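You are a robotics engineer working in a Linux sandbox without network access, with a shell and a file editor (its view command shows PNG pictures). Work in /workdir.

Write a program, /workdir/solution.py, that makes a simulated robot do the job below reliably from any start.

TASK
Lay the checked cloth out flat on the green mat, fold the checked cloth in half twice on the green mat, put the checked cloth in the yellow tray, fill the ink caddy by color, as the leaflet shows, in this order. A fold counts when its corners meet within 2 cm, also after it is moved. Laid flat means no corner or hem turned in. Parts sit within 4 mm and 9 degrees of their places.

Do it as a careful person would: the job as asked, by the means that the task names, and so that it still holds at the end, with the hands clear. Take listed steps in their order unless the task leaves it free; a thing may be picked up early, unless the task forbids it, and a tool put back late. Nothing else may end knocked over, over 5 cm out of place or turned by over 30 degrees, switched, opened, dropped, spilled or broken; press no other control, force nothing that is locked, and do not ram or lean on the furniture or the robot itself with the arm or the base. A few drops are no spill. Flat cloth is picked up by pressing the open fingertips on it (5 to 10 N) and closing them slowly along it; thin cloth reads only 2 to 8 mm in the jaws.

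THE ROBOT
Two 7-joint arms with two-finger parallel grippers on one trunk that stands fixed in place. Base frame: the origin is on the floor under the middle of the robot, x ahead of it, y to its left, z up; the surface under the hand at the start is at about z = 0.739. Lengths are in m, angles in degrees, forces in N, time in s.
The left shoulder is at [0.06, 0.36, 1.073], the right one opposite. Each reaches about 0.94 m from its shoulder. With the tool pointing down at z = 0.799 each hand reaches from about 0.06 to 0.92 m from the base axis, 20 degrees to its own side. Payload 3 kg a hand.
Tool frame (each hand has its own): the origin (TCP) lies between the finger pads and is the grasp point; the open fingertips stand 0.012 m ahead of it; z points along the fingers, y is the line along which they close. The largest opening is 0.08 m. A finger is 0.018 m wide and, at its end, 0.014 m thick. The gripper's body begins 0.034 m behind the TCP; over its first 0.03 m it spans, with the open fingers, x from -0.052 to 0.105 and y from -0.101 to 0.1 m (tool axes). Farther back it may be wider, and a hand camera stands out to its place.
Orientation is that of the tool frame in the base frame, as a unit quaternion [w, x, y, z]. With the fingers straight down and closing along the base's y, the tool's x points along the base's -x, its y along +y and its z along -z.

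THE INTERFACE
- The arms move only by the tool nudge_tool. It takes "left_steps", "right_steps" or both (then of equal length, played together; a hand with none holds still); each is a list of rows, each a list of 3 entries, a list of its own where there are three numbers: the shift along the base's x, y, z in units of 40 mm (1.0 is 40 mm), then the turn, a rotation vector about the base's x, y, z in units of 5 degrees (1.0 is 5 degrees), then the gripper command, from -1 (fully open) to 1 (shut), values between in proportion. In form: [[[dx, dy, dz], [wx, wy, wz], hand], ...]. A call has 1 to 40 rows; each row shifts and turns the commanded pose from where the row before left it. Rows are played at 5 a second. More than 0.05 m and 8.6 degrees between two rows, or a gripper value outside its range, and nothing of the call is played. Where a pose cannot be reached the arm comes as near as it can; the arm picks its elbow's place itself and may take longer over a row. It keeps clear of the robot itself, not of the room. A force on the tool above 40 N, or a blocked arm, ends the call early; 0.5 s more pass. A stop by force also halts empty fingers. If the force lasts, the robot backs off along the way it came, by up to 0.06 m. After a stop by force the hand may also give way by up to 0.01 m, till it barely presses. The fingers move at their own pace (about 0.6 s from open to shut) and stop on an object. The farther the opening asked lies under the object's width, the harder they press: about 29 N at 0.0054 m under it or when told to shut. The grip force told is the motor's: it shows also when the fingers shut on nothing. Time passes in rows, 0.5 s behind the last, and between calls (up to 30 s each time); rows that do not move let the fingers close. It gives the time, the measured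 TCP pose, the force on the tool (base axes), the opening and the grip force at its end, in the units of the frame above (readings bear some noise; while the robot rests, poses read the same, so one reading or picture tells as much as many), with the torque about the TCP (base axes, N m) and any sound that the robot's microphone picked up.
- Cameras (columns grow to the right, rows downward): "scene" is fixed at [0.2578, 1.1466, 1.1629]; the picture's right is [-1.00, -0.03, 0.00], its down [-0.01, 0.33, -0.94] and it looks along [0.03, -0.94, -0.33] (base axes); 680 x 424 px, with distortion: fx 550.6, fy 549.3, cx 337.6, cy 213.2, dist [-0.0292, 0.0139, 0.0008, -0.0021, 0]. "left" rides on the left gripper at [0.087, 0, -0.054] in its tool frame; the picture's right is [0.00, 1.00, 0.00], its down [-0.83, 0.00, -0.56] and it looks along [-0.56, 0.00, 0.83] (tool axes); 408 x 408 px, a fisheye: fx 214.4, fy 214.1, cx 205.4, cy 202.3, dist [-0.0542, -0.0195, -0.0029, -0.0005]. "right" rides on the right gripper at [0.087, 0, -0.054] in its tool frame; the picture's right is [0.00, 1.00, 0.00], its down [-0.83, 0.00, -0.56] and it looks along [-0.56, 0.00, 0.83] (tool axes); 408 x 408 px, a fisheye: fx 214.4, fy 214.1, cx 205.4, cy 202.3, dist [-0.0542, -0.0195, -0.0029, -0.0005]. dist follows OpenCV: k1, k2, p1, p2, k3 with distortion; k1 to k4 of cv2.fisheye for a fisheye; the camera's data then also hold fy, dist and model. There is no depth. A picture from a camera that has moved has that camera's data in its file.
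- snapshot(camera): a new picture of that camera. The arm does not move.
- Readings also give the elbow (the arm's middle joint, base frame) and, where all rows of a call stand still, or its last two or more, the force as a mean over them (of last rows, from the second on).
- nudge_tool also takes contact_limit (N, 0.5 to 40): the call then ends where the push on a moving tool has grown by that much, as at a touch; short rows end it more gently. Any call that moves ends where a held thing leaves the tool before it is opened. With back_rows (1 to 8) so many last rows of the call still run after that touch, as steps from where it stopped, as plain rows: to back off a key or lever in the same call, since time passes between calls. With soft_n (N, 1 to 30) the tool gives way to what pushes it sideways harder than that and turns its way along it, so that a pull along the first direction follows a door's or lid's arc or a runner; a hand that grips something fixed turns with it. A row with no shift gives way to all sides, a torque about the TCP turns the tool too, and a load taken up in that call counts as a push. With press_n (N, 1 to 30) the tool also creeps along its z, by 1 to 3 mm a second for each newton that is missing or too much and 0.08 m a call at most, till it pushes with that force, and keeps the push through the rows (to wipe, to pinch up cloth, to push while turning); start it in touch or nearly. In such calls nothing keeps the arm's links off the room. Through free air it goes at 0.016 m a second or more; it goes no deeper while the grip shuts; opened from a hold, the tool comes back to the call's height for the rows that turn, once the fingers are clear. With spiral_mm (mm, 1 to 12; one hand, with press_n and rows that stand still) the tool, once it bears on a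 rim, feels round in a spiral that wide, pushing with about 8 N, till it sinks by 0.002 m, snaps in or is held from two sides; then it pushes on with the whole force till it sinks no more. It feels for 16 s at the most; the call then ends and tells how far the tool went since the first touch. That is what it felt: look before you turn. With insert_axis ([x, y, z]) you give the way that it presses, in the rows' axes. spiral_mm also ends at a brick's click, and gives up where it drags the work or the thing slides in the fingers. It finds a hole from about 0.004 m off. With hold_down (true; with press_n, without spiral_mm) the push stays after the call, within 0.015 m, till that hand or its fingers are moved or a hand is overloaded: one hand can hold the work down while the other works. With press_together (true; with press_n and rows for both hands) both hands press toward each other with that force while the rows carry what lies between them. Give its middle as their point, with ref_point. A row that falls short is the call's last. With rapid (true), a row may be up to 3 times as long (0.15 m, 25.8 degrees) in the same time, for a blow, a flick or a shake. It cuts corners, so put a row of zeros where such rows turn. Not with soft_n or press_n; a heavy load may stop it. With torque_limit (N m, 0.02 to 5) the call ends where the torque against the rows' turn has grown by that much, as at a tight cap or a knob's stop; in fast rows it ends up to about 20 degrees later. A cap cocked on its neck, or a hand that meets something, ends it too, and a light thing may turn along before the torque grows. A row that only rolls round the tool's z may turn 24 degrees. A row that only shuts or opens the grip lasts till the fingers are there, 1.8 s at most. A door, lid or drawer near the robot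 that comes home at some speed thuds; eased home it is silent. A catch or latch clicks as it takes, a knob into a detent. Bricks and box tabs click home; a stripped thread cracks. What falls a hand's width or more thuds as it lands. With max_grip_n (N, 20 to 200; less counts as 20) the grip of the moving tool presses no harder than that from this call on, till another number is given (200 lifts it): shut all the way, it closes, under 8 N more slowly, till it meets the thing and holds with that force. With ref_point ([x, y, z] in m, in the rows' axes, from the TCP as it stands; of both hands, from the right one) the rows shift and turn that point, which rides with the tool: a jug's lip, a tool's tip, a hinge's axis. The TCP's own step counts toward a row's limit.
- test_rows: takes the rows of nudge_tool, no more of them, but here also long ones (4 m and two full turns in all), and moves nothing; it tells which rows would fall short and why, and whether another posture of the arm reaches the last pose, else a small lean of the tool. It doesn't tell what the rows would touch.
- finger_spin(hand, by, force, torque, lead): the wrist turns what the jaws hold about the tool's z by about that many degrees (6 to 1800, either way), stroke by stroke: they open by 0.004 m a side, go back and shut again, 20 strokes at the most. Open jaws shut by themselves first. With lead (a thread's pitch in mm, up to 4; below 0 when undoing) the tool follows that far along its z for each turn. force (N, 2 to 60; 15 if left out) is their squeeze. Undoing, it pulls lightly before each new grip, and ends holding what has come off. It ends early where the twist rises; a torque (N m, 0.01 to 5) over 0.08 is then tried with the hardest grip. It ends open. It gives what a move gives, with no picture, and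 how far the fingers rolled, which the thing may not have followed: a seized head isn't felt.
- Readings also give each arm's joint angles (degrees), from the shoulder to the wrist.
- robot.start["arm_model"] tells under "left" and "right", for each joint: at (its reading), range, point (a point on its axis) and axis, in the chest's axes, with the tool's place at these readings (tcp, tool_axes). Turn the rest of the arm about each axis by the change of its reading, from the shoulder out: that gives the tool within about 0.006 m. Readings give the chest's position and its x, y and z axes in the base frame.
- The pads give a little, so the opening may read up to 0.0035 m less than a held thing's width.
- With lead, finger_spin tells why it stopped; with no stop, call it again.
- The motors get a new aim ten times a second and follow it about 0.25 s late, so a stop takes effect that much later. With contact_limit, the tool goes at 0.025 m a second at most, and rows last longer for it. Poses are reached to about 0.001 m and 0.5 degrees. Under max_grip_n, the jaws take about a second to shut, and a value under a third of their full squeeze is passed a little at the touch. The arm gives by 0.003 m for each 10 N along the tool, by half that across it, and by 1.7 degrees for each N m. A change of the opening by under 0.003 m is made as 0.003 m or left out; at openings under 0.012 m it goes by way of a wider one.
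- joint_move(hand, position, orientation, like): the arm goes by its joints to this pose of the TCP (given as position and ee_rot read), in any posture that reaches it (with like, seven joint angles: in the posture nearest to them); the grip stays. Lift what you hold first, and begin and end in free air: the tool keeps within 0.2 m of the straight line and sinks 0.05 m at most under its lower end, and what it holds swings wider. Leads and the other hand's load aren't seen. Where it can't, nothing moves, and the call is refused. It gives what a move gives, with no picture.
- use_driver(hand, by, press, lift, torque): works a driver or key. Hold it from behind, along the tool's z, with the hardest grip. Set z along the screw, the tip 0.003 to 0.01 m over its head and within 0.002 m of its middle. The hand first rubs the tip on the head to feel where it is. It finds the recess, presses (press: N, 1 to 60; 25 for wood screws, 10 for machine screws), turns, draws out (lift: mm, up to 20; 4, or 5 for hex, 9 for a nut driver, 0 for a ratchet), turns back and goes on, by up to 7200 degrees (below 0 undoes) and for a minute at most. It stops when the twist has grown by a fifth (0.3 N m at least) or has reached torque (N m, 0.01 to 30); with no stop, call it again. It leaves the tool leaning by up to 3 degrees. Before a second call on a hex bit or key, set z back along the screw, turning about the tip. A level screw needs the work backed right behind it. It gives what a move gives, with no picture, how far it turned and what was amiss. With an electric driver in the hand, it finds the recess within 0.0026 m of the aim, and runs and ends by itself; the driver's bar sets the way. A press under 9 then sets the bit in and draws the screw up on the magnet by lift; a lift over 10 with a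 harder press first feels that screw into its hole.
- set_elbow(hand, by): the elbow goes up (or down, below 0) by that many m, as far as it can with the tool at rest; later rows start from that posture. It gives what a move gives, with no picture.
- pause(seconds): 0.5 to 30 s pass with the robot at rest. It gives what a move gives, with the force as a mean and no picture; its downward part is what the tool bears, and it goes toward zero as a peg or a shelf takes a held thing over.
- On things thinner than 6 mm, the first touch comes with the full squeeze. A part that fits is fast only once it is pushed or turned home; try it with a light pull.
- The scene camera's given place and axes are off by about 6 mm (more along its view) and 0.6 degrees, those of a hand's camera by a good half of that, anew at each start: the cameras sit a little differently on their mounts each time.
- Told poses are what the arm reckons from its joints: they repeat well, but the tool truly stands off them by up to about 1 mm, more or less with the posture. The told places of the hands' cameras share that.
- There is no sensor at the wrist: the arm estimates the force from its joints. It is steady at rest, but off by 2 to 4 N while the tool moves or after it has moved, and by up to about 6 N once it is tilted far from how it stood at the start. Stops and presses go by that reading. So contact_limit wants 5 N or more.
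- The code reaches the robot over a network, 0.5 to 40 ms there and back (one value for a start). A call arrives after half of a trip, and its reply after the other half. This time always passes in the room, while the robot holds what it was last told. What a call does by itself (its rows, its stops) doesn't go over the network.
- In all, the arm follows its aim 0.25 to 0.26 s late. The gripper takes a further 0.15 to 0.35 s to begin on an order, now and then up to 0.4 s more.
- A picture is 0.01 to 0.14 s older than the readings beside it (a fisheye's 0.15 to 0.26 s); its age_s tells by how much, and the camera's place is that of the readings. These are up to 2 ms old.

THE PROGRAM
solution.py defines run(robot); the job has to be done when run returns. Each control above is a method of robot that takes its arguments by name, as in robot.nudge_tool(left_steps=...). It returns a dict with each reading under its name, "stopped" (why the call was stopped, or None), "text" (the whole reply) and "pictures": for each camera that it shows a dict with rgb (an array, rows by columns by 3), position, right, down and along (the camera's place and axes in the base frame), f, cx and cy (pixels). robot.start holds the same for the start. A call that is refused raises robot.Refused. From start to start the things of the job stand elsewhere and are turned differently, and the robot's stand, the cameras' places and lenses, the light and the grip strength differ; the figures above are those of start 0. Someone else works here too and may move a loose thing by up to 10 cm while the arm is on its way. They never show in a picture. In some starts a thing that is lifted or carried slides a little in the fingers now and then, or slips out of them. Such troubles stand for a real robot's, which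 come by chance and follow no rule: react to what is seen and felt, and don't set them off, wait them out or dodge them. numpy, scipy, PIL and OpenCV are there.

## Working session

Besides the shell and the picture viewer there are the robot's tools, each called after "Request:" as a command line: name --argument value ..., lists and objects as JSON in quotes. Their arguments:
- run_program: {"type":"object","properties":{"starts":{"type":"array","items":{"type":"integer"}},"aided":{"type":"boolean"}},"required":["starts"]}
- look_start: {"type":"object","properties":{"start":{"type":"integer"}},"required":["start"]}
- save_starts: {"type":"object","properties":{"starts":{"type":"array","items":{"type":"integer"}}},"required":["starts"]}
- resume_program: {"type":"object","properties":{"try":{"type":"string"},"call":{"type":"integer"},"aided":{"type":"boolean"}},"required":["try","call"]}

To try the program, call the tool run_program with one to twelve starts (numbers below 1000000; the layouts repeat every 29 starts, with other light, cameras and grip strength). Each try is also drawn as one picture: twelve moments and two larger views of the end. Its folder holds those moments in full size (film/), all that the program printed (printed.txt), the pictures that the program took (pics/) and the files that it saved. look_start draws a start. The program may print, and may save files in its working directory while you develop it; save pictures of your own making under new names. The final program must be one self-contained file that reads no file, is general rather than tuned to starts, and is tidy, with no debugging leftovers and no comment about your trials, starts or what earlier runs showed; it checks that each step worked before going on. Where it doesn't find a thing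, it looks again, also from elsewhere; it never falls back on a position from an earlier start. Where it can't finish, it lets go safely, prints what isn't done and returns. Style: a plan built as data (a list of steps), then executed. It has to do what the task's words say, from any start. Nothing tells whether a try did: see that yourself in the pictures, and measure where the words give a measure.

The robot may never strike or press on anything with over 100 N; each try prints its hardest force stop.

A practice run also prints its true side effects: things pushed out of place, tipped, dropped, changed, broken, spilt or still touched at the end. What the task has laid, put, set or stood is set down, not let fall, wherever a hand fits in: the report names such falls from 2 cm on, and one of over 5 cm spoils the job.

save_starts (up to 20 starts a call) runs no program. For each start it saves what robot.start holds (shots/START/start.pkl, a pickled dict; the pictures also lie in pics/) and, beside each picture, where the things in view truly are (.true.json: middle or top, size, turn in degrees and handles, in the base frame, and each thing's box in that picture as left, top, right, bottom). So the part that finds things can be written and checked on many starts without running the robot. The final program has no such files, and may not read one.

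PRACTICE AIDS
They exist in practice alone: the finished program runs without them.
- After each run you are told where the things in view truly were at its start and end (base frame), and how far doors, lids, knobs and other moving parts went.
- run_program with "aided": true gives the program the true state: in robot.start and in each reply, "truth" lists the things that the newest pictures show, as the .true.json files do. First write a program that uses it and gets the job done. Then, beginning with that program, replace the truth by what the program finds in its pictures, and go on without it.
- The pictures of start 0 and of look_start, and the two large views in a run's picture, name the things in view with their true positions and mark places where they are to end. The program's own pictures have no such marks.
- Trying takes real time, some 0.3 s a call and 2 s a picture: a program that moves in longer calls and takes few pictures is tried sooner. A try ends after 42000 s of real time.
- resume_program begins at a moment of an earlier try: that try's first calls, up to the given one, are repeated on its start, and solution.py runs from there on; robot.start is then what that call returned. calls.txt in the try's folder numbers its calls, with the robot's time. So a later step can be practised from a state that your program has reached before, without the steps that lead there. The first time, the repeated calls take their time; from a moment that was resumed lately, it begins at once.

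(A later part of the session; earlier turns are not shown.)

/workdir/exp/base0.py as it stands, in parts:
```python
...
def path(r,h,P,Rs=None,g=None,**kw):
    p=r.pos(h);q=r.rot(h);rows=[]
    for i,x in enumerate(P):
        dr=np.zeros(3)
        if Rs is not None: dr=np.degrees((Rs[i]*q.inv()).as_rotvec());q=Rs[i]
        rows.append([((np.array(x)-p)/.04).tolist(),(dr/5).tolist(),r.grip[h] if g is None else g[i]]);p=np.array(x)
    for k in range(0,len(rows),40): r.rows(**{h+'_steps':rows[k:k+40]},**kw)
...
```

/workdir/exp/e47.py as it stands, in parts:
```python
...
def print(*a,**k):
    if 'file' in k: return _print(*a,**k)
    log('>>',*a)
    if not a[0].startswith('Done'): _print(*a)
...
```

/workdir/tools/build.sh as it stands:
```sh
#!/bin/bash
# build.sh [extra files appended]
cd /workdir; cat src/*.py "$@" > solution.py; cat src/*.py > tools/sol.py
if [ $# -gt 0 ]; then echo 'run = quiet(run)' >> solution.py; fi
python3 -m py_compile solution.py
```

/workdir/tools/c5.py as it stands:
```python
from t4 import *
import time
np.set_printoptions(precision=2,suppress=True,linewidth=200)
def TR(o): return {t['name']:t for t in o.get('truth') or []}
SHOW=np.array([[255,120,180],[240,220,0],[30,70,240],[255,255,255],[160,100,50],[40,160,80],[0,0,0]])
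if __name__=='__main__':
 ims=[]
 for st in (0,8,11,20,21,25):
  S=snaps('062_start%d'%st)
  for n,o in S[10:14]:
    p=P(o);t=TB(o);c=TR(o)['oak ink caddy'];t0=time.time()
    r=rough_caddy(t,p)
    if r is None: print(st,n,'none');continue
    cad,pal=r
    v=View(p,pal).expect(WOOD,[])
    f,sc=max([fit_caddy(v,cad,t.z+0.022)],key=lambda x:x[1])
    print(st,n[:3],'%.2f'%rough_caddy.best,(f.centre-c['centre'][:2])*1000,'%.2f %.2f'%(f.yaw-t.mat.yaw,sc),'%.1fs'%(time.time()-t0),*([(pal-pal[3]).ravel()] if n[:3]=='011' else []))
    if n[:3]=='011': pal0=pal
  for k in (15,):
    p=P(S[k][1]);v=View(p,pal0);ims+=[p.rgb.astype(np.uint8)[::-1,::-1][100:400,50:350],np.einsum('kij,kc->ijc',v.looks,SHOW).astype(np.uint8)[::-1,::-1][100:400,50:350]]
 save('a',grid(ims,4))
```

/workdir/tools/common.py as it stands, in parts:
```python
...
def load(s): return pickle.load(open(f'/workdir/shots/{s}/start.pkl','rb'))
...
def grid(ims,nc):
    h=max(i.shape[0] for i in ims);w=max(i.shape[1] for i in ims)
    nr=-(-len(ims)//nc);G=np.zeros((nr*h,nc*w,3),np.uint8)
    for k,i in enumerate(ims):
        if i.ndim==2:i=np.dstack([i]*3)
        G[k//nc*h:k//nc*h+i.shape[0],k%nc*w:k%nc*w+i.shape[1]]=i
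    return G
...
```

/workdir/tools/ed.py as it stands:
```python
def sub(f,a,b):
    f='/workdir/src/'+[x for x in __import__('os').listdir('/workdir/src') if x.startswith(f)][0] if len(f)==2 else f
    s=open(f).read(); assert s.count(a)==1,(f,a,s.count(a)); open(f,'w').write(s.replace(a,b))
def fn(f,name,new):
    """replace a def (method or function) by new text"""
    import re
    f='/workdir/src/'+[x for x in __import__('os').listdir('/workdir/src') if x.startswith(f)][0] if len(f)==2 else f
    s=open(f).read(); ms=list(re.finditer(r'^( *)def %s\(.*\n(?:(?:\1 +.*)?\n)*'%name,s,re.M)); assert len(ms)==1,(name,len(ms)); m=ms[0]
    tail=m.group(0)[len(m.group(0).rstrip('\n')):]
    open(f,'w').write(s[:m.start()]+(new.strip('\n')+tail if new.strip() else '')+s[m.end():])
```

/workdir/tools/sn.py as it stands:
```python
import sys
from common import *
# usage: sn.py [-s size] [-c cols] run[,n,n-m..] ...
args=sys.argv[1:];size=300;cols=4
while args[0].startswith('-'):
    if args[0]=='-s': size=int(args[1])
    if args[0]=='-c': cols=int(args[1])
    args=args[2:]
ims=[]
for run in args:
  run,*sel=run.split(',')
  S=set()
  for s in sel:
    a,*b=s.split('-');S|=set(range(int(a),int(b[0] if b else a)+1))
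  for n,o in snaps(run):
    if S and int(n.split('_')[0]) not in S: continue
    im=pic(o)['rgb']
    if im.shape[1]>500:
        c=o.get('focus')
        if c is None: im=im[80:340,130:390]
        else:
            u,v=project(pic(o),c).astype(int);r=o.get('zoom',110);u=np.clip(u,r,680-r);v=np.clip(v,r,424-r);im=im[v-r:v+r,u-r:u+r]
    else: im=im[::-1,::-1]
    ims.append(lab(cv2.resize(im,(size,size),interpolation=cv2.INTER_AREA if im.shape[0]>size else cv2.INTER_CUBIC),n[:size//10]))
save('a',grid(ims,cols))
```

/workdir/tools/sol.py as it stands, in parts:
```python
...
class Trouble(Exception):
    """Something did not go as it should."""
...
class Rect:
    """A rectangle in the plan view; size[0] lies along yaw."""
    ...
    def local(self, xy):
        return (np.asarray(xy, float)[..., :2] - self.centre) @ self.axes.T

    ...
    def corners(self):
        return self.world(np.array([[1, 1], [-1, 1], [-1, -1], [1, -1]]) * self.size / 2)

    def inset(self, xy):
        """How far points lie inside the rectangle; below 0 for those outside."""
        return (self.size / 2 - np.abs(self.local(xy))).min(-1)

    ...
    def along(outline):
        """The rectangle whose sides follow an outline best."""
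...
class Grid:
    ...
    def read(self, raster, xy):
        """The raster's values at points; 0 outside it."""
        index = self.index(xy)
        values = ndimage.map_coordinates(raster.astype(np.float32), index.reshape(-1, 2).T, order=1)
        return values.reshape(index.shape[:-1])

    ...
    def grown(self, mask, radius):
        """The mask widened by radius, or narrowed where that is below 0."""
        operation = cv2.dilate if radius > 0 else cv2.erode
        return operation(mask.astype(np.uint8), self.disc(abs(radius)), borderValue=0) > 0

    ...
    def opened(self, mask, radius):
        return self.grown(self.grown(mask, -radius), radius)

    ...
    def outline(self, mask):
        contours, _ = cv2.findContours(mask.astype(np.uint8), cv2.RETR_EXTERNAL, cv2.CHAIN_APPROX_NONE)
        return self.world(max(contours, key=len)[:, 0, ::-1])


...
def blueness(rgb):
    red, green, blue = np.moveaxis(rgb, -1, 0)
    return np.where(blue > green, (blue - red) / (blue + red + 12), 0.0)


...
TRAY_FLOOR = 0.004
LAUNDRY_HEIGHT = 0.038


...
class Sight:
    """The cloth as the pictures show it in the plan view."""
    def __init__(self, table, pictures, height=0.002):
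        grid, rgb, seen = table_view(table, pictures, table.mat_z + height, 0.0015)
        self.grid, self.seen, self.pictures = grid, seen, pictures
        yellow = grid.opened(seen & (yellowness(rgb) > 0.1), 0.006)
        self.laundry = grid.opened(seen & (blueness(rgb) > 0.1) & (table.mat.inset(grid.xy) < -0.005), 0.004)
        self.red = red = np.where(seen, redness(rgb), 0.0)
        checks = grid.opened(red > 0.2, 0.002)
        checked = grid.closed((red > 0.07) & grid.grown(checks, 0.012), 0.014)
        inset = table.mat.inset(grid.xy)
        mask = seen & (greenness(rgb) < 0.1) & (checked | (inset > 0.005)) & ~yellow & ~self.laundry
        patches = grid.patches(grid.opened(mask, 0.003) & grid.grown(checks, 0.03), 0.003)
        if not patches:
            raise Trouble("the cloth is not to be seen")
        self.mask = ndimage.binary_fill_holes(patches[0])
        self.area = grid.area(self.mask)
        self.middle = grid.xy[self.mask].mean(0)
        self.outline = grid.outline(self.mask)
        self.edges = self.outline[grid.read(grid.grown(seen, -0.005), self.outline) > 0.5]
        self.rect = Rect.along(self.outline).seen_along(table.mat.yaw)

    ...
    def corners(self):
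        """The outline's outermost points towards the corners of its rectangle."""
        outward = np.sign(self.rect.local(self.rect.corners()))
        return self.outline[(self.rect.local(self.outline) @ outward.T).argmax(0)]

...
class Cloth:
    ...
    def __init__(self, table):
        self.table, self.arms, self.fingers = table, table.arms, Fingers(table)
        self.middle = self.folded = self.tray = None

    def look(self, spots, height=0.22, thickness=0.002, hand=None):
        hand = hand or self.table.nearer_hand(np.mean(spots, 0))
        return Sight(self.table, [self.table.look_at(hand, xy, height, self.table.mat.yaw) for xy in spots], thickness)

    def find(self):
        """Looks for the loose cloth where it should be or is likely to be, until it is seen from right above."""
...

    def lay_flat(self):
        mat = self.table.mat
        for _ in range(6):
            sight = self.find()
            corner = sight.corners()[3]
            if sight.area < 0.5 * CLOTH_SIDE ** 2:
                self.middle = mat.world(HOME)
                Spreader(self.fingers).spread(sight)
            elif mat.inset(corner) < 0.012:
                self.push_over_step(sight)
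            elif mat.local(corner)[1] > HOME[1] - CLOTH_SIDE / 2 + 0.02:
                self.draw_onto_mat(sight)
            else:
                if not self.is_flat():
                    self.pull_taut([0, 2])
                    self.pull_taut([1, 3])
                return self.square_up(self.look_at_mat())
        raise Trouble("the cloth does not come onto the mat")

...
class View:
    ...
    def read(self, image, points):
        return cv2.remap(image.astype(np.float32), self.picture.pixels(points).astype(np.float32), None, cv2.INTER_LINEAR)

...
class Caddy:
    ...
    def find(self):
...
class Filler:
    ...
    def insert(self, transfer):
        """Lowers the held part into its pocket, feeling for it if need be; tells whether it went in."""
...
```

```bash
cd /workdir && python3 - <<'E'
import pickle,numpy as np
np.set_printoptions(precision=3,suppress=True,linewidth=200)
L=pickle.load(open('exp/layouts.pkl','rb'))
for s in range(29):
    T=L[s]
    m=T['green mat'];c=np.array((m.get('top') or m.get('centre'))[:2]);a=np.radians(m['yaw']+90);R=np.array([[np.cos(a),np.sin(a)],[-np.sin(a),np.cos(a)]])
    C=np.array(T['checked cloth']['own_corners']);l=(C[:,:2]-c)@R.T;o=np.argsort(-(l[:,1]+l[:,0]))[:1]
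    print(s,(np.c_[l[o],C[o,2]-m['top'][2]].ravel()*1000).round(),end=' | ')
E
echo; for s in 113_start6 113_start27 113_start13 113_start26; do grep -v survey runs/$s/log.txt | cut -c1-120; echo; done; cd tools; python3 sn.py -s 300 -c 5 113_start6,12,14,15 113_start27,12,14,15 113_start13,12 113_start26,12 113_start23,12 113_start11,12
```

```text
0 [ 18. 475.  -1.] | 1 [ 31. 490.  -1.] | 2 [ 33. 452.  18.] | 3 [ 34. 499.  -1.] | 4 [-125.  457.   -1.] | 5 [ 20. 479.  -1.] | 6 [ 47. 517.  27.] | 7 [ 42. 475.  -1.] | 8 [ 26. 485.  -1.] | 9 [ 21. 466.  30.] | 10 [ 31. 491.  -1.] | 11 [ 18. 494.  -1.] | 12 [ 35. 465.  -1.] | 13 [ 13. 507.   9.] | 14 [ 30. 479.  -1.] | 15 [-131.  441.    1.] | 16 [ 42. 466.  -1.] | 17 [ 35. 492.  -1.] | 18 [ 37. 496.  -1.] | 19 [ 30. 499.  -1.] | 20 [-36. 363.  -1.] | 21 [ 43. 480.  -1.] | 22 [ 27. 515.  38.] | 23 [ 36. 494.  -1.] | 24 [ 35. 515.  38.] | 25 [ 32. 499.   9.] | 26 [ 27. 506.  -1.] | 27 [ 38. 515.  29.] | 28 [ 36. 474.  -1.] | 
>> Done: find the mat and the table's edge
   sight [12] at [-76,381] size [220,302] yaw -1.2 area 0.73 gaps [1,3,12,11]
63 c40 #13 slide sides [242, 302, 235, 277] top 30 0.71
   sight [14] at [-91,321] size [192,268] yaw 4.7 area 0.58 gaps [2,12,10,4]
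   sight [15] at [-91,320] size [191,277] yaw 4.6 area 0.59 gaps [3,12,8,1]
84 c54 #16 slide sides [240, 302, 241, 291] top 29 0.73
   sight [17] at [-92,311] size [188,293] yaw 2.8 area 0.61 gaps [1,10,1,5]
118 c71 #18 slide sides [241, 298, 298, 298] top 18 0.93
   sight [19] at [-74,26] size [238,342] yaw 13.1 area 0.84 gaps [22,65,3,1]
137 c83 #20 slide 11.9 11.6 sides [237, 303, 303, 295] top 20 0.91
   sight [21, 22] at [-12,15] size [293,303] yaw 8.2 area 0.99 gaps [32,16,2,2]
>> Not done: lay the cloth out flat on the mat
>> Not done: fold the cloth in half
>> Not done: fold the cloth in half again
>> Not done: put the cloth in the tray

>> Done: find the mat and the table's edge
   sight [12] at [-77,379] size [218,302] yaw -0.5 area 0.71 gaps [4,1,11,23]
60 c39 #13 slide sides [227, 301, 245, 285] top 22 0.75
   sight [14] at [-94,311] size [186,298] yaw 4.2 area 0.60 gaps [19,13,6,10]
   sight [15] at [-95,313] size [185,299] yaw 5.2 area 0.60 gaps [15,15,3,7]
88 c56 #16 slide sides [255, 298, 300, 299] top 18 0.97
   sight [17] at [-74,9] size [246,332] yaw 17.4 area 0.87 gaps [6,60,2,3]
114 c71 #18 slide 11.6 sides [282, 110, 302, 295] top 29 0.77
   sight [19, 20] at [63,20] size [288,273] yaw -13.7 area 0.83 gaps [12,74,7,0]
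>> Not done: lay the cloth out flat on the mat
>> Not done: fold the cloth in half
>> Not done: fold the cloth in half again
>> Not done: put the cloth in the tray

>> Done: find the mat and the table's edge
   sight [12] at [-76,345] size [220,296] yaw 3.8 area 0.71 gaps [9,11,1,8]
59 c39 #13 slide sides [237, 298, 268, 301] top 6 0.84
   sight [14] at [-84,299] size [210,295] yaw 7.9 area 0.68 gaps [10,22,3,4]
82 c53 #15 slide 11.8 sides [282, 301, 302, 302] top 3 1.0
   sight [16] at [-58,9] size [260,298] yaw 7.2 area 0.85 gaps [9,22,1,3]
101 c65 #17 slide 11.8 sides [300, 301, 302, 298] top 4 1.0
   sight [18, 19] at [6,31] size [298,299] yaw -1.7 area 0.99 gaps [5,5,1,4]
>> Done: lay the cloth out flat on the mat
   sight [20, 21] at [6,31] size [298,299] yaw -1.6 area 1.00 gaps [4,5,1,2]
   sight [22] at [7,41] size [297,276] yaw -0.9 area 0.86 gaps [4,6,56,44]
   sight [23] at [6,9] size [298,249] yaw -1.9 area 0.74 gaps [42,24,1,3]
136 c87 #24 pinch 1.9 2.2 sides [262, 303, 269, 296] top 28 0.9
148 c93 #25 let_go HALF [[9,4,-2],[-5,-7,-1]] top 16 0.52
166 c100 #26 pat HALF [[10,4,-2],[-3,-5,-1]] top 12 0.52
   sight [27, 28] at [-56,32] size [149,297] yaw 0.4 area 0.50 gaps [2,6,2,4]
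>> Done: fold the cloth in half
   hold right 90 0 -0.06 -26
   sight [29, 30] at [-55,32] size [149,297] yaw 0.4 area 0.50 gaps [2,6,2,5]
196 c117 #31 slide HALF [[5,-9,-2],[-5,2,-5]] top 13 0.52
   sight [32] at [-57,-53] size [256,151] yaw 1.2 area 0.43 gaps [4,3,5,1]
   follow [-1,4] 1.1
215 c130 #33 take_overhang 3.0 HALF [[5,-10,-2],[-3,3,0]] top 35 0.5
   tilt 30
227 c135 #35 fold_again ALL4 11 [[2,2,-1],[-5,10,-4],[0,0,-7]] x672 top 22 0.26
   sight [36] at [3,-53] size [153,149] yaw -0.9 area 0.26 gaps [1,4,2,3]
>> Done: fold the cloth in half again
   hold left -90 0 0.00 20
   sight [39] at [3,-53] size [154,150] yaw -0.9 area 0.26 gaps [1,3,1,3]
262 c153 #40 slide ALL4 11 [[0,-3,-1],[9,-3,-3],[0,-1,-8]] x373 top 22 0.28
   sight [41] at [-121,1] size [147,154] yaw -44.2 area 0.24 gaps [5,0,41,1]
   follow [2,0] 0.1
280 c166 #42 take_overhang 4.4 ALL4 16 [[-1,-3,-4],[5,-3,-15],[3,0,-12]] x389 top 46 0.26
   tilt 30
300 c177 #45 stow ALL4 13 [[5,-7,0],[12,-2,-3],[6,-5,-7]] x623 top 32 0.24
   sight [47] at [198,336] size [136,149] yaw -16.5 area 0.22 gaps [1,10,4,16]
>> Done: put the cloth in the tray

>> Done: find the mat and the table's edge
   sight [12] at [-78,352] size [216,292] yaw -0.3 area 0.70 gaps [1,1,5,2]
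59 c39 #13 slide sides [226, 296, 257, 302] top 5 0.75
   sight [14] at [-97,304] size [188,295] yaw 10.6 area 0.60 gaps [10,31,1,5]
80 c52 #15 slide 11.6 sides [258, 299, 302, 301] top 5 0.98
   sight [16] at [-66,-1] size [256,301] yaw 12.6 area 0.83 gaps [9,38,1,3]
99 c64 #17 slide sides [296, 302, 302, 294] top 7 1.0
   sight [18, 19] at [7,27] size [297,300] yaw -0.7 area 0.99 gaps [4,6,1,8]
>> Done: lay the cloth out flat on the mat
   sight [20, 21] at [7,28] size [296,299] yaw -0.7 area 0.99 gaps [4,5,0,7]
   sight [22] at [6,48] size [293,255] yaw -1.3 area 0.76 gaps [2,4,0,65]
   sight [23] at [7,25] size [294,288] yaw -1.6 area 0.80 gaps [72,68,1,10]
136 c87 #24 pinch 2.0 2.0 sides [261, 303, 267, 291] top 30 0.88
148 c93 #25 let_go HALF [[5,4,-1],[-4,-12,-1]] top 15 0.51
166 c100 #26 pat HALF [[6,5,-1],[-3,-11,-1]] top 12 0.52
   sight [27, 28] at [-22,31] size [149,296] yaw 0.9 area 0.49 gaps [1,4,1,5]
>> Done: fold the cloth in half
   hold left -90 0 -0.03 -34
   sight [29, 30] at [-22,31] size [149,296] yaw 0.5 area 0.49 gaps [1,5,2,4]
196 c117 #31 slide HALF [[4,-6,-1],[-10,4,-7]] top 13 0.51
   sight [32] at [-57,-25] size [256,149] yaw 1.0 area 0.43 gaps [3,3,3,1]
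   follow [0,4] 1.7
223 c133 #33 take_overhang 2.7 HALF [[4,-6,-1],[-9,4,0]] top 33 0.5
   tilt 30
236 c138 #35 fold_again ALL4 10 [[-2,3,-1],[-7,0,-5],[-3,-6,-6]] x628 top 22 0.26
   sight [36] at [1,-23] size [152,149] yaw 0.1 area 0.25 gaps [0,3,2,3]
>> Done: fold the cloth in half again
   hold left -90 0 -0.03 20
   sight [39] at [2,-23] size [152,149] yaw 0.3 area 0.25 gaps [1,3,1,1]
264 c154 #40 slide ALL4 11 [[4,-2,-2],[6,3,-6],[-2,4,-9]] x325 top 21 0.27
   sight [41] at [-124,-27] size [149,152] yaw -43.5 area 0.23 gaps [3,1,45,1]
   follow [0,5] 1.2
282 c167 #42 take_overhang 4.2 ALL4 12 [[1,-1,-6],[2,4,-11],[-1,4,-9]] x340 top 44 0.25
   tilt 30
303 c178 #45 stow ALL4 9 [[4,0,-2],[3,6,-5],[-4,3,-6]] x381 top 32 0.23
   sight [47] at [228,326] size [130,141] yaw -37.2 area 0.20 gaps [4,11,4,9]
>> Done: put the cloth in the tray
```

View /workdir/v/a.png

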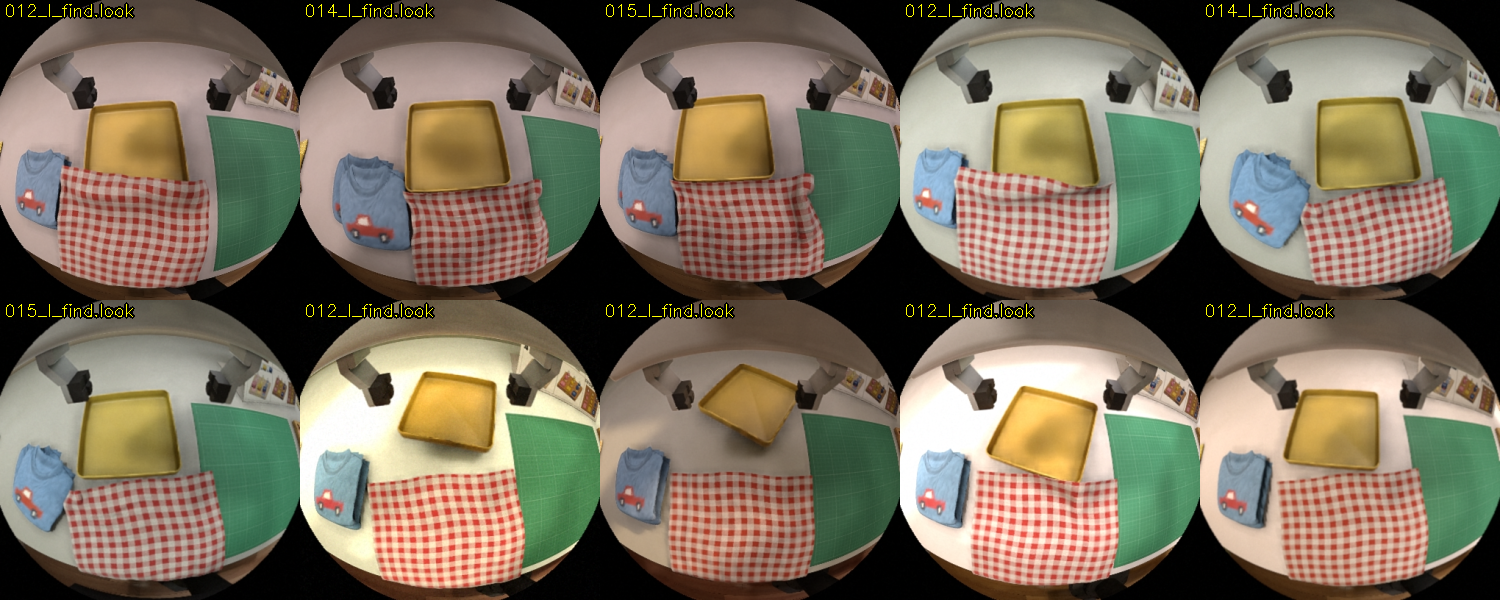

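```bash
cd /workdir && ls -d runs/*_start27 runs/*_start6 runs/*_start35 runs/*_start56 | tr '\n' ' '; for r in $(ls -d runs/*_start27 runs/*_start6 runs/*_start35 runs/*_start56); do echo "== $r"; grep -v -e survey -e sight -e ">>" $r/log.txt | cut -c1-170 | head -24; done; awk '/^def run/{c++} c>=2' runs/110_start27/solution.py | cut -c1-240
```

```text
runs/037_start27 runs/038_start27 runs/068_start6 runs/069_start27 runs/069_start6 runs/070_start27 runs/070_start6 runs/071_start6 runs/072_start27 runs/073_start6 runs/074_start6 runs/110_start27 runs/113_start27 runs/113_start6 == runs/037_start27
call [26]
60 call 34 pinch [0.0023, 0.0799]
  #12 pinch [[243, 524, 693], [264, 222, 689], [504, 222, 755], [503, 511, 772]] top 0.778 open 0.81
      sides [272, 302, 248, 289]
74 call 42 unpleat [0.0568, 0.0799]
  #13 unpleat [[338, 185, 745], [411, -104, 747], [625, -116, 745], [580, 174, 754]] top 0.782 open 0.74
      sides [242, 298, 214, 293]
81 call 45 pat [0.0, 0.0799]
  #14 pat [[337, 184, 745], [411, -104, 747], [626, -116, 745], [580, 174, 754]] top 0.782 open 0.75
      sides [243, 297, 215, 293]
93 call 55 slide [0.0799, 0.0799]
  #16 slide [[347, 170, 745], [417, -119, 747], [634, -128, 745], [581, 164, 754]] top 0.777 open 0.74
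      sides [234, 297, 217, 296]
Traceback (most recent call last):
  File "solution.py", line 964, in _w
    try: f(robot)
         ~^^^^^^^
  File "solution.py", line 1007, in run
    c.lay_flat();c.fold_once();c.fold_again();c.stow()
                 ~~~~~~~~~~~^^
  File "solution.py", line 853, in fold_once
    raise Trouble("the cloth does not lie flat")
<run_path>.Trouble: the cloth does not lie flat

== runs/038_start27
call [26]
56 c34 #12 strip_off_laundry sides [255, 302, 236, 271] top 43 0.79
70 c43 #14 strip_off_laundry sides [257, 301, 231, 285] top 35 0.7
86 c51 #16 strip_off_laundry sides [260, 300, 245, 289] top 17 0.65
   !! 95.8 lay_flat.draw_onto_mat._w.pinch stops so far: 1, the hardest at 51 N | stopped in row 4 (left hand): the force on the tool passed its limit at 51 N (the readin
   !! 97.1 lay_flat.draw_onto_mat._w.pinch stops so far: 2, the hardest at 54 N | stopped in row 3 (left hand): the force on the tool passed its limit at 54 N (the readin
   !! 98.2 lay_flat.draw_onto_mat._w.pinch stops so far: 3, the hardest at 65 N | stopped in row 3 (left hand): the force on the tool passed its limit at 65 N (the readin
   !! 100.6 lay_flat.draw_onto_mat._w.pinch stops so far: 4, the hardest at 65 N | stopped in row 8 (left hand): the force on the tool passed its limit at 60 N (the readi
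   !! 102.0 _w.pinch.move.glide stops so far: 4, the hardest at 65 N
102 c64 #18 pinch sides [259, 301, 247, 291] top 16 0.63
   !! 103.4 draw_onto_mat.draw.move.glide stops so far: 4, the hardest at 65 N
== runs/068_start6
   !! 56.0 draw_onto_mat._w.slide stopped in row 7 (right hand): the force on the tool passed its limit at 58 N (the readings are from after the
56 c37 #12 slide 11.9 sides [263, 301, 253, 291] top 30 0.85
== runs/069_start27
60 c36 #12 pinch 2.3 sides [275, 302, 236, 299] top 36 0.83
67 c43 #13 unpleat sides [260, 301, 272, 288] top 44 0.84
89 c56 #15 slide 11.9 sides [287, 301, 301, 296] top 23 1.0
109 c70 #18 slide 11.9 11.9 sides [293, 302, 299, 297] top 13 1.0
== runs/069_start6
59 c36 #12 pinch 2.2 sides [273, 303, 233, 293] top 32 0.83
67 c43 #13 unpleat sides [263, 302, 277, 289] top 37 0.86
91 c57 #15 slide 11.9 sides [273, 299, 297, 298] top 16 0.97
111 c71 #18 slide 11.6 sides [279, 304, 296, 293] top 17 0.95
== runs/070_start27
52 c32 #12 hold_laundry sides [270, 300, 253, 296] top 36 0.85
68 c40 #13 pinch 2.3 sides [271, 301, 238, 297] top 32 0.83
68 c42 #14 draw 2.3 sides [272, 302, 239, 298] top 32 0.85
71 c44 #15 draw 2.3 sides [258, 300, 236, 302] top 34 0.81
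77 c49 #16 unpleat sides [256, 301, 221, 250] top 55 0.75
== runs/070_start6
53 c33 #12 hold_laundry sides [268, 301, 254, 283] top 30 0.84
72 c42 #13 pinch 2.3 sides [270, 303, 233, 291] top 31 0.84
73 c44 #14 draw 2.3 sides [272, 302, 230, 293] top 32 0.84
76 c46 #15 draw 2.3 sides [260, 298, 240, 297] top 34 0.83
82 c51 #16 unpleat sides [262, 302, 235, 217] top 44 0.71
== runs/071_start6
== runs/072_start27
== runs/073_start6
   !! 103.8 run.go.glide right hand out of reach, approached as far as the arm can: row 9 (row 9: the arm is stretched; short by 0.009 
== runs/074_start6
== runs/110_start27
[(4, 1, -14, False), (8, 5, -28, False), (11, 8, -41, False), (15, 10, -51, False), (15, 13, -60, False), (18, 11, -69, False), (15, 12, -77, False)]
  #1 x [[245, 451, 699], [263, 150, 689], [479, 168, 761], [490, 473, 754]] top 0.778 open 0.79
== runs/113_start27
60 c39 #13 slide sides [227, 301, 245, 285] top 22 0.75
88 c56 #16 slide sides [255, 298, 300, 299] top 18 0.97
114 c71 #18 slide 11.6 sides [282, 110, 302, 295] top 29 0.77
== runs/113_start6
63 c40 #13 slide sides [242, 302, 235, 277] top 30 0.71
84 c54 #16 slide sides [240, 302, 241, 291] top 29 0.73
118 c71 #18 slide sides [241, 298, 298, 298] top 18 0.93
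137 c83 #20 slide 11.9 11.6 sides [237, 303, 303, 295] top 20 0.91
def run(robot):
    a=Arms(robot);a.asked_opening={'left':a.opening('left'),'right':0.0}
    rng=np.random.default_rng(1)
    a.play({'left':[(a.pose('left'),a.opening('left'))]*10},press_n=25)
    L0,R0=a.pose('left'),a.pose('right');out=[]
    F=lambda:np.round(a.state['right_contact_force']).astype(int).tolist()
    for k in range(14):
        a.glide({'right':a.pose('right').shifted([0,-np.clip((22-F()[1])/1200,0,0.015),0])},0.02)
        R=a.pose('right');f0=F()[1]
        ax=[UP,[1,0,0],[0,1,0]][k%3];amp=[20,6,6][k%3]
        s=np.sin(np.linspace(0,4*np.pi,40));d=np.array([0.03*(k%2),0,0.04*(1-k%2)])
        st=a.play({'left':[(L0.turned(turn(ax,amp*v),L0.tip),a.asked_opening['left']) for v in s],'right':[(R.shifted(d*[v,0,abs(v)]),0.0) for v in s]})
        out.append((f0,F()[1],int(1000*(a.pose('right').p[1]-R0.p[1])),bool(st)))
        if a.pose('right').p[1]-R0.p[1]<-0.07: break
    log(out);scene(a,'x',zoom=130)
run = quiet(run)ls: cannot access 'runs/*_start35': No such file or directory
ls: cannot access 'runs/*_start56': No such file or directory
ls: cannot access 'runs/*_start35': No such file or directory
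ls: cannot access 'runs/*_start56': No such file or directory
grep: runs/071_start6/log.txt: No such file or directory
grep: runs/072_start27/log.txt: No such file or directory
grep: runs/074_start6/log.txt: No such file or directory
```

```bash
cd /workdir && python3 - <<'E'
import sys; sys.path.insert(0,'tools')
from ed import *
sub('50','LAUNDRY_HEIGHT = 0.038\n','')
sub('50','self.grid, self.seen, self.pictures = grid, seen, pictures','self.grid = grid')
sub('50','''        self.laundry = grid.opened(seen & (blueness(rgb) > 0.1) & (table.mat.inset(grid.xy) < -0.005), 0.004)
''','''        laundry = grid.opened(seen & (blueness(rgb) > 0.1) & (table.mat.inset(grid.xy) < -0.005), 0.004)
''')
sub('50','~yellow & ~self.laundry','~yellow & ~laundry')
sub('50','''        self.rect = Rect.along(self.outline)''','''        self.at_laundry = self.outline[grid.read(grid.grown(laundry, 0.01), self.outline) > 0.5]
        self.rect = Rect.along(self.outline)''')
sub('66','''        self.middle = self.folded = self.tray = None
''','''        self.middle = self.folded = self.tray = None
        self.laundry_edge = -np.inf
''')
sub('66','''    def lay_flat(self):
''','''    def check_free(self, sight):
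        """Raises Trouble where the laundry that the cloth leant on has come along with it."""
        if len(sight.at_laundry):
            edge = self.table.mat.local(sight.at_laundry)[:, 1].max()
            self.laundry_edge = max(edge, self.laundry_edge)
            if edge < self.laundry_edge - 0.05:
                raise Trouble("the cloth is caught in the laundry")

    def lay_flat(self):
''')
sub('66','''            sight = self.find()
            corner = sight.corners()[3]
            if sight.area''','''            sight = self.find()
            self.check_free(sight)
            corner = sight.corners()[3]
            if sight.area''')
E
grep -n "\.seen\b\|\.laundry\b" src/*.py; tools/build.sh; cat tools/common.py | head -60; cat tools/c10.py | head -30
```

```text
import pickle,json,numpy as np,cv2
def load(s): return pickle.load(open(f'/workdir/shots/{s}/start.pkl','rb'))
def truth(s):
    out={}
    for c in ('scene','left','right'):
        for t in json.load(open(f'/workdir/shots/{s}/pics/000_{c}.true.json'))['things']:
            out.setdefault(t['name'],{}).update({k:v for k,v in t.items() if k!='box'})
    return out
def save(n,im): cv2.imwrite('/workdir/v/'+n+'.png',im[...,::-1] if im.ndim==3 else im)
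def grid(ims,nc):
    h=max(i.shape[0] for i in ims);w=max(i.shape[1] for i in ims)
    nr=-(-len(ims)//nc);G=np.zeros((nr*h,nc*w,3),np.uint8)
    for k,i in enumerate(ims):
        if i.ndim==2:i=np.dstack([i]*3)
        G[k//nc*h:k//nc*h+i.shape[0],k%nc*w:k%nc*w+i.shape[1]]=i
    return G
def lab(im,t):
    im=np.ascontiguousarray(im).copy();cv2.putText(im,str(t),(4,16),0,0.55,(0,0,0),3);cv2.putText(im,str(t),(4,16),0,0.55,(255,255,0),1);return im
import glob,os
def snaps(run):
    return [(os.path.basename(f)[4:-4],pickle.load(open(f,'rb'))) for f in sorted(glob.glob(f'/workdir/runs/{run}'+('' if 'start' in run else '*')+f'/snap*.pkl'))]
def pic(o): return list(o['pictures'].values())[0]
def project(p,P):
    d=np.asarray(P,float)-p['position'];x=d@np.array(p['right']);y=d@np.array(p['down']);z=d@np.array(p['along'])
    k=p['dist']
    if p['model']=='fisheye':
        r=np.hypot(x,y)+1e-12;t=np.arctan2(r,z);td=t*(1+k[0]*t**2+k[1]*t**4+k[2]*t**6+k[3]*t**8);td=np.where(t>1.35,9,td)
        u=x/r*td;v=y/r*td
    else:
        z=np.maximum(z,1e-3);a=x/z;b=y/z;r2=a*a+b*b;f=1+k[0]*r2+k[1]*r2**2
        u=a*f+2*k[2]*a*b+k[3]*(r2+2*a*a);v=b*f+k[2]*(r2+2*b*b)+2*k[3]*a*b
    return np.stack([p['cx']+p['f']*u,p['cy']+p['fy']*v],-1)
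def plane(p,c,ex,ey,w,h,res):
    a=(np.arange(int(w/res))*res-w/2);b=(np.arange(int(h/res))*res-h/2)
    P=np.array(c)+a[None,:,None]*np.array(ex)+b[:,None,None]*np.array(ey)
    uv=project(p,P).astype(np.float32)
    return cv2.remap(p['rgb'],uv[...,0],uv[...,1],cv2.INTER_CUBIC)
def top(p,c,w,h,res): return plane(p,c,[0,-1,0],[-1,0,0],w,h,res)
from c6 import *
for run in sys.argv[1:]:
  S=snaps(run);ks=(10,14,15) if run<'1' and run>'06' else (12,15,16);t=TB(S[ks[0]][1]);cad,pal=rough_caddy(t,P(S[ks[0]][1]));t0=time.time()
  vs=[View(P(S[k][1]),pal).expect_bare(t,cad) for k in ks];T={}
  for k in ks: T.update(TR(S[k][1]))
  print(run)
  for c in range(3):
    seeds=[];out=[]
    for xy in np.concatenate([v.blots(c,t.z+0.025) for v in vs[::-1]]):
      if all(np.linalg.norm(xy-s)>0.015 for s in seeds): seeds.append(xy)
    for xy in seeds:
      ms=[best_match(vs,Part(k,c),k.standing(),xy,t.z,0.018,COARSE) for k in KINDS]
      n=min((n for n in T if n.startswith(COLOURS[c]) and 'centre' in T[n]),key=lambda n:np.linalg.norm(xy-T[n]['centre'][:2]));d=np.linalg.norm(xy-T[n]['centre'][:2])
      out.append('%s%d:'%(n.split()[-1][0],d*1000)+'/'.join('%d,%d'%(m.paint*100,m.outline*100) for m in ms))
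      if T[n].get('tilt',0)>8 and d<0.02:
        for k in KINDS:
          t1=time.time();m=refined(vs,Part(k,c),best_match(vs,Part(k,c),k.fallen(),xy,t.z,0.025,COARSE),t.z,COARSE);print('   fallen',k.name,(m.pose.p-T[n]['centre'])*1000,Part(k,c,m.pose).tilt,m.paint,m.outline,time.time()-t1)
    print('  ',*out)
  print('%.0f s'%(time.time()-t0))
```

```bash
cd /workdir/tools && grep -n -A6 "^def TB\|^def P\|^class TB\|^def TR" c*.py | head -40; cat > sg.py <<'E'
import sys
from c6 import *
for r in sorted(sum((glob.glob('/workdir/runs/%s_*'%a) for a in sys.argv[1:]),[])):
    out=[]
    for f in sorted(glob.glob(r+'/snap*find.look.pkl')):
        o=pickle.load(open(f,'rb'));t=TB(o);s=Sight(t,[P(o)])
        out.append('%d'%(1000*t.mat.local(s.at_laundry)[:,1].max()) if len(s.at_laundry) else '-')
    if set(out)!={'-'}: print(os.path.basename(r),*out,end=' | ')
E
python3 sg.py 111 112 113 116 117 119
```

```text
c3.py:2:def TR(o): return {t['name']:t for t in o.get('truth') or []}
c3.py-3-PR={'ink refill':[(0,.011),(.009,.011),(.024,.011),(.034,.011),(.037,.007),(.05,.007),(.06,.003)],'dauber':[(0,.014),(.005,.014),(.018,.014),(.018,.007),(.03,.007),(.03,.011),(.048,.011),(.052,.008)]}
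c3.py-4-ims=[]
c3.py-5-for run,k,name in (('062_start8','017','pink ink refill'),('062_start8','023','blue ink refill'),('062_start8','024','blue ink refill'),('062_start8','026','pink dauber'),('062_start8','027','pink dauber'),('062_start8','032','blue dauber'),('062_start8','033','blue dauber'),('062_start8','035','pink ink cube'),('062_start8','036','pink ink cube'),('062_start20','035','blue dauber')):
c3.py-6-  o=[o for n,o in snaps(run) if n[:3]==k][0];p=P(o);T=TR(o).get(name)
c3.py-7-  c=np.array(T['centre']);v=unit(c-p.eye);ex=unit(np.cross(v,UP))
c3.py-8-  a=np.arange(-0.024,0.024,0.0002);b=np.arange(0.05,-0.05,-0.0002)
--
c5.py:4:def TR(o): return {t['name']:t for t in o.get('truth') or []}
c5.py-5-SHOW=np.array([[255,120,180],[240,220,0],[30,70,240],[255,255,255],[160,100,50],[40,160,80],[0,0,0]])
c5.py-6-if __name__=='__main__':
c5.py-7- ims=[]
c5.py-8- for st in (0,8,11,20,21,25):
c5.py-9-  S=snaps('062_start%d'%st)
c5.py-10-  for n,o in S[10:14]:
111_start13 | 111_start22 | 111_start25 | 112_start22 | 112_start24 | 112_start51 | 112_start53 | 113_start13 511 - - | 113_start22 534 - - - - | 113_start24 534 - - - | 113_start26 502 - - | 113_start27 537 471 475 270 | 113_start6 537 471 477 475 268 | 116_start22 534 - - - - | 116_start26 502 - - - | 116_start51 534 - - - - | 116_start53 531 - - - | 116_start80 534 - - - | 117_start22 535 - - - | 117_start24 532 - - - | 117_start26 502 - - - | 119_start216 505 - - | 
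```

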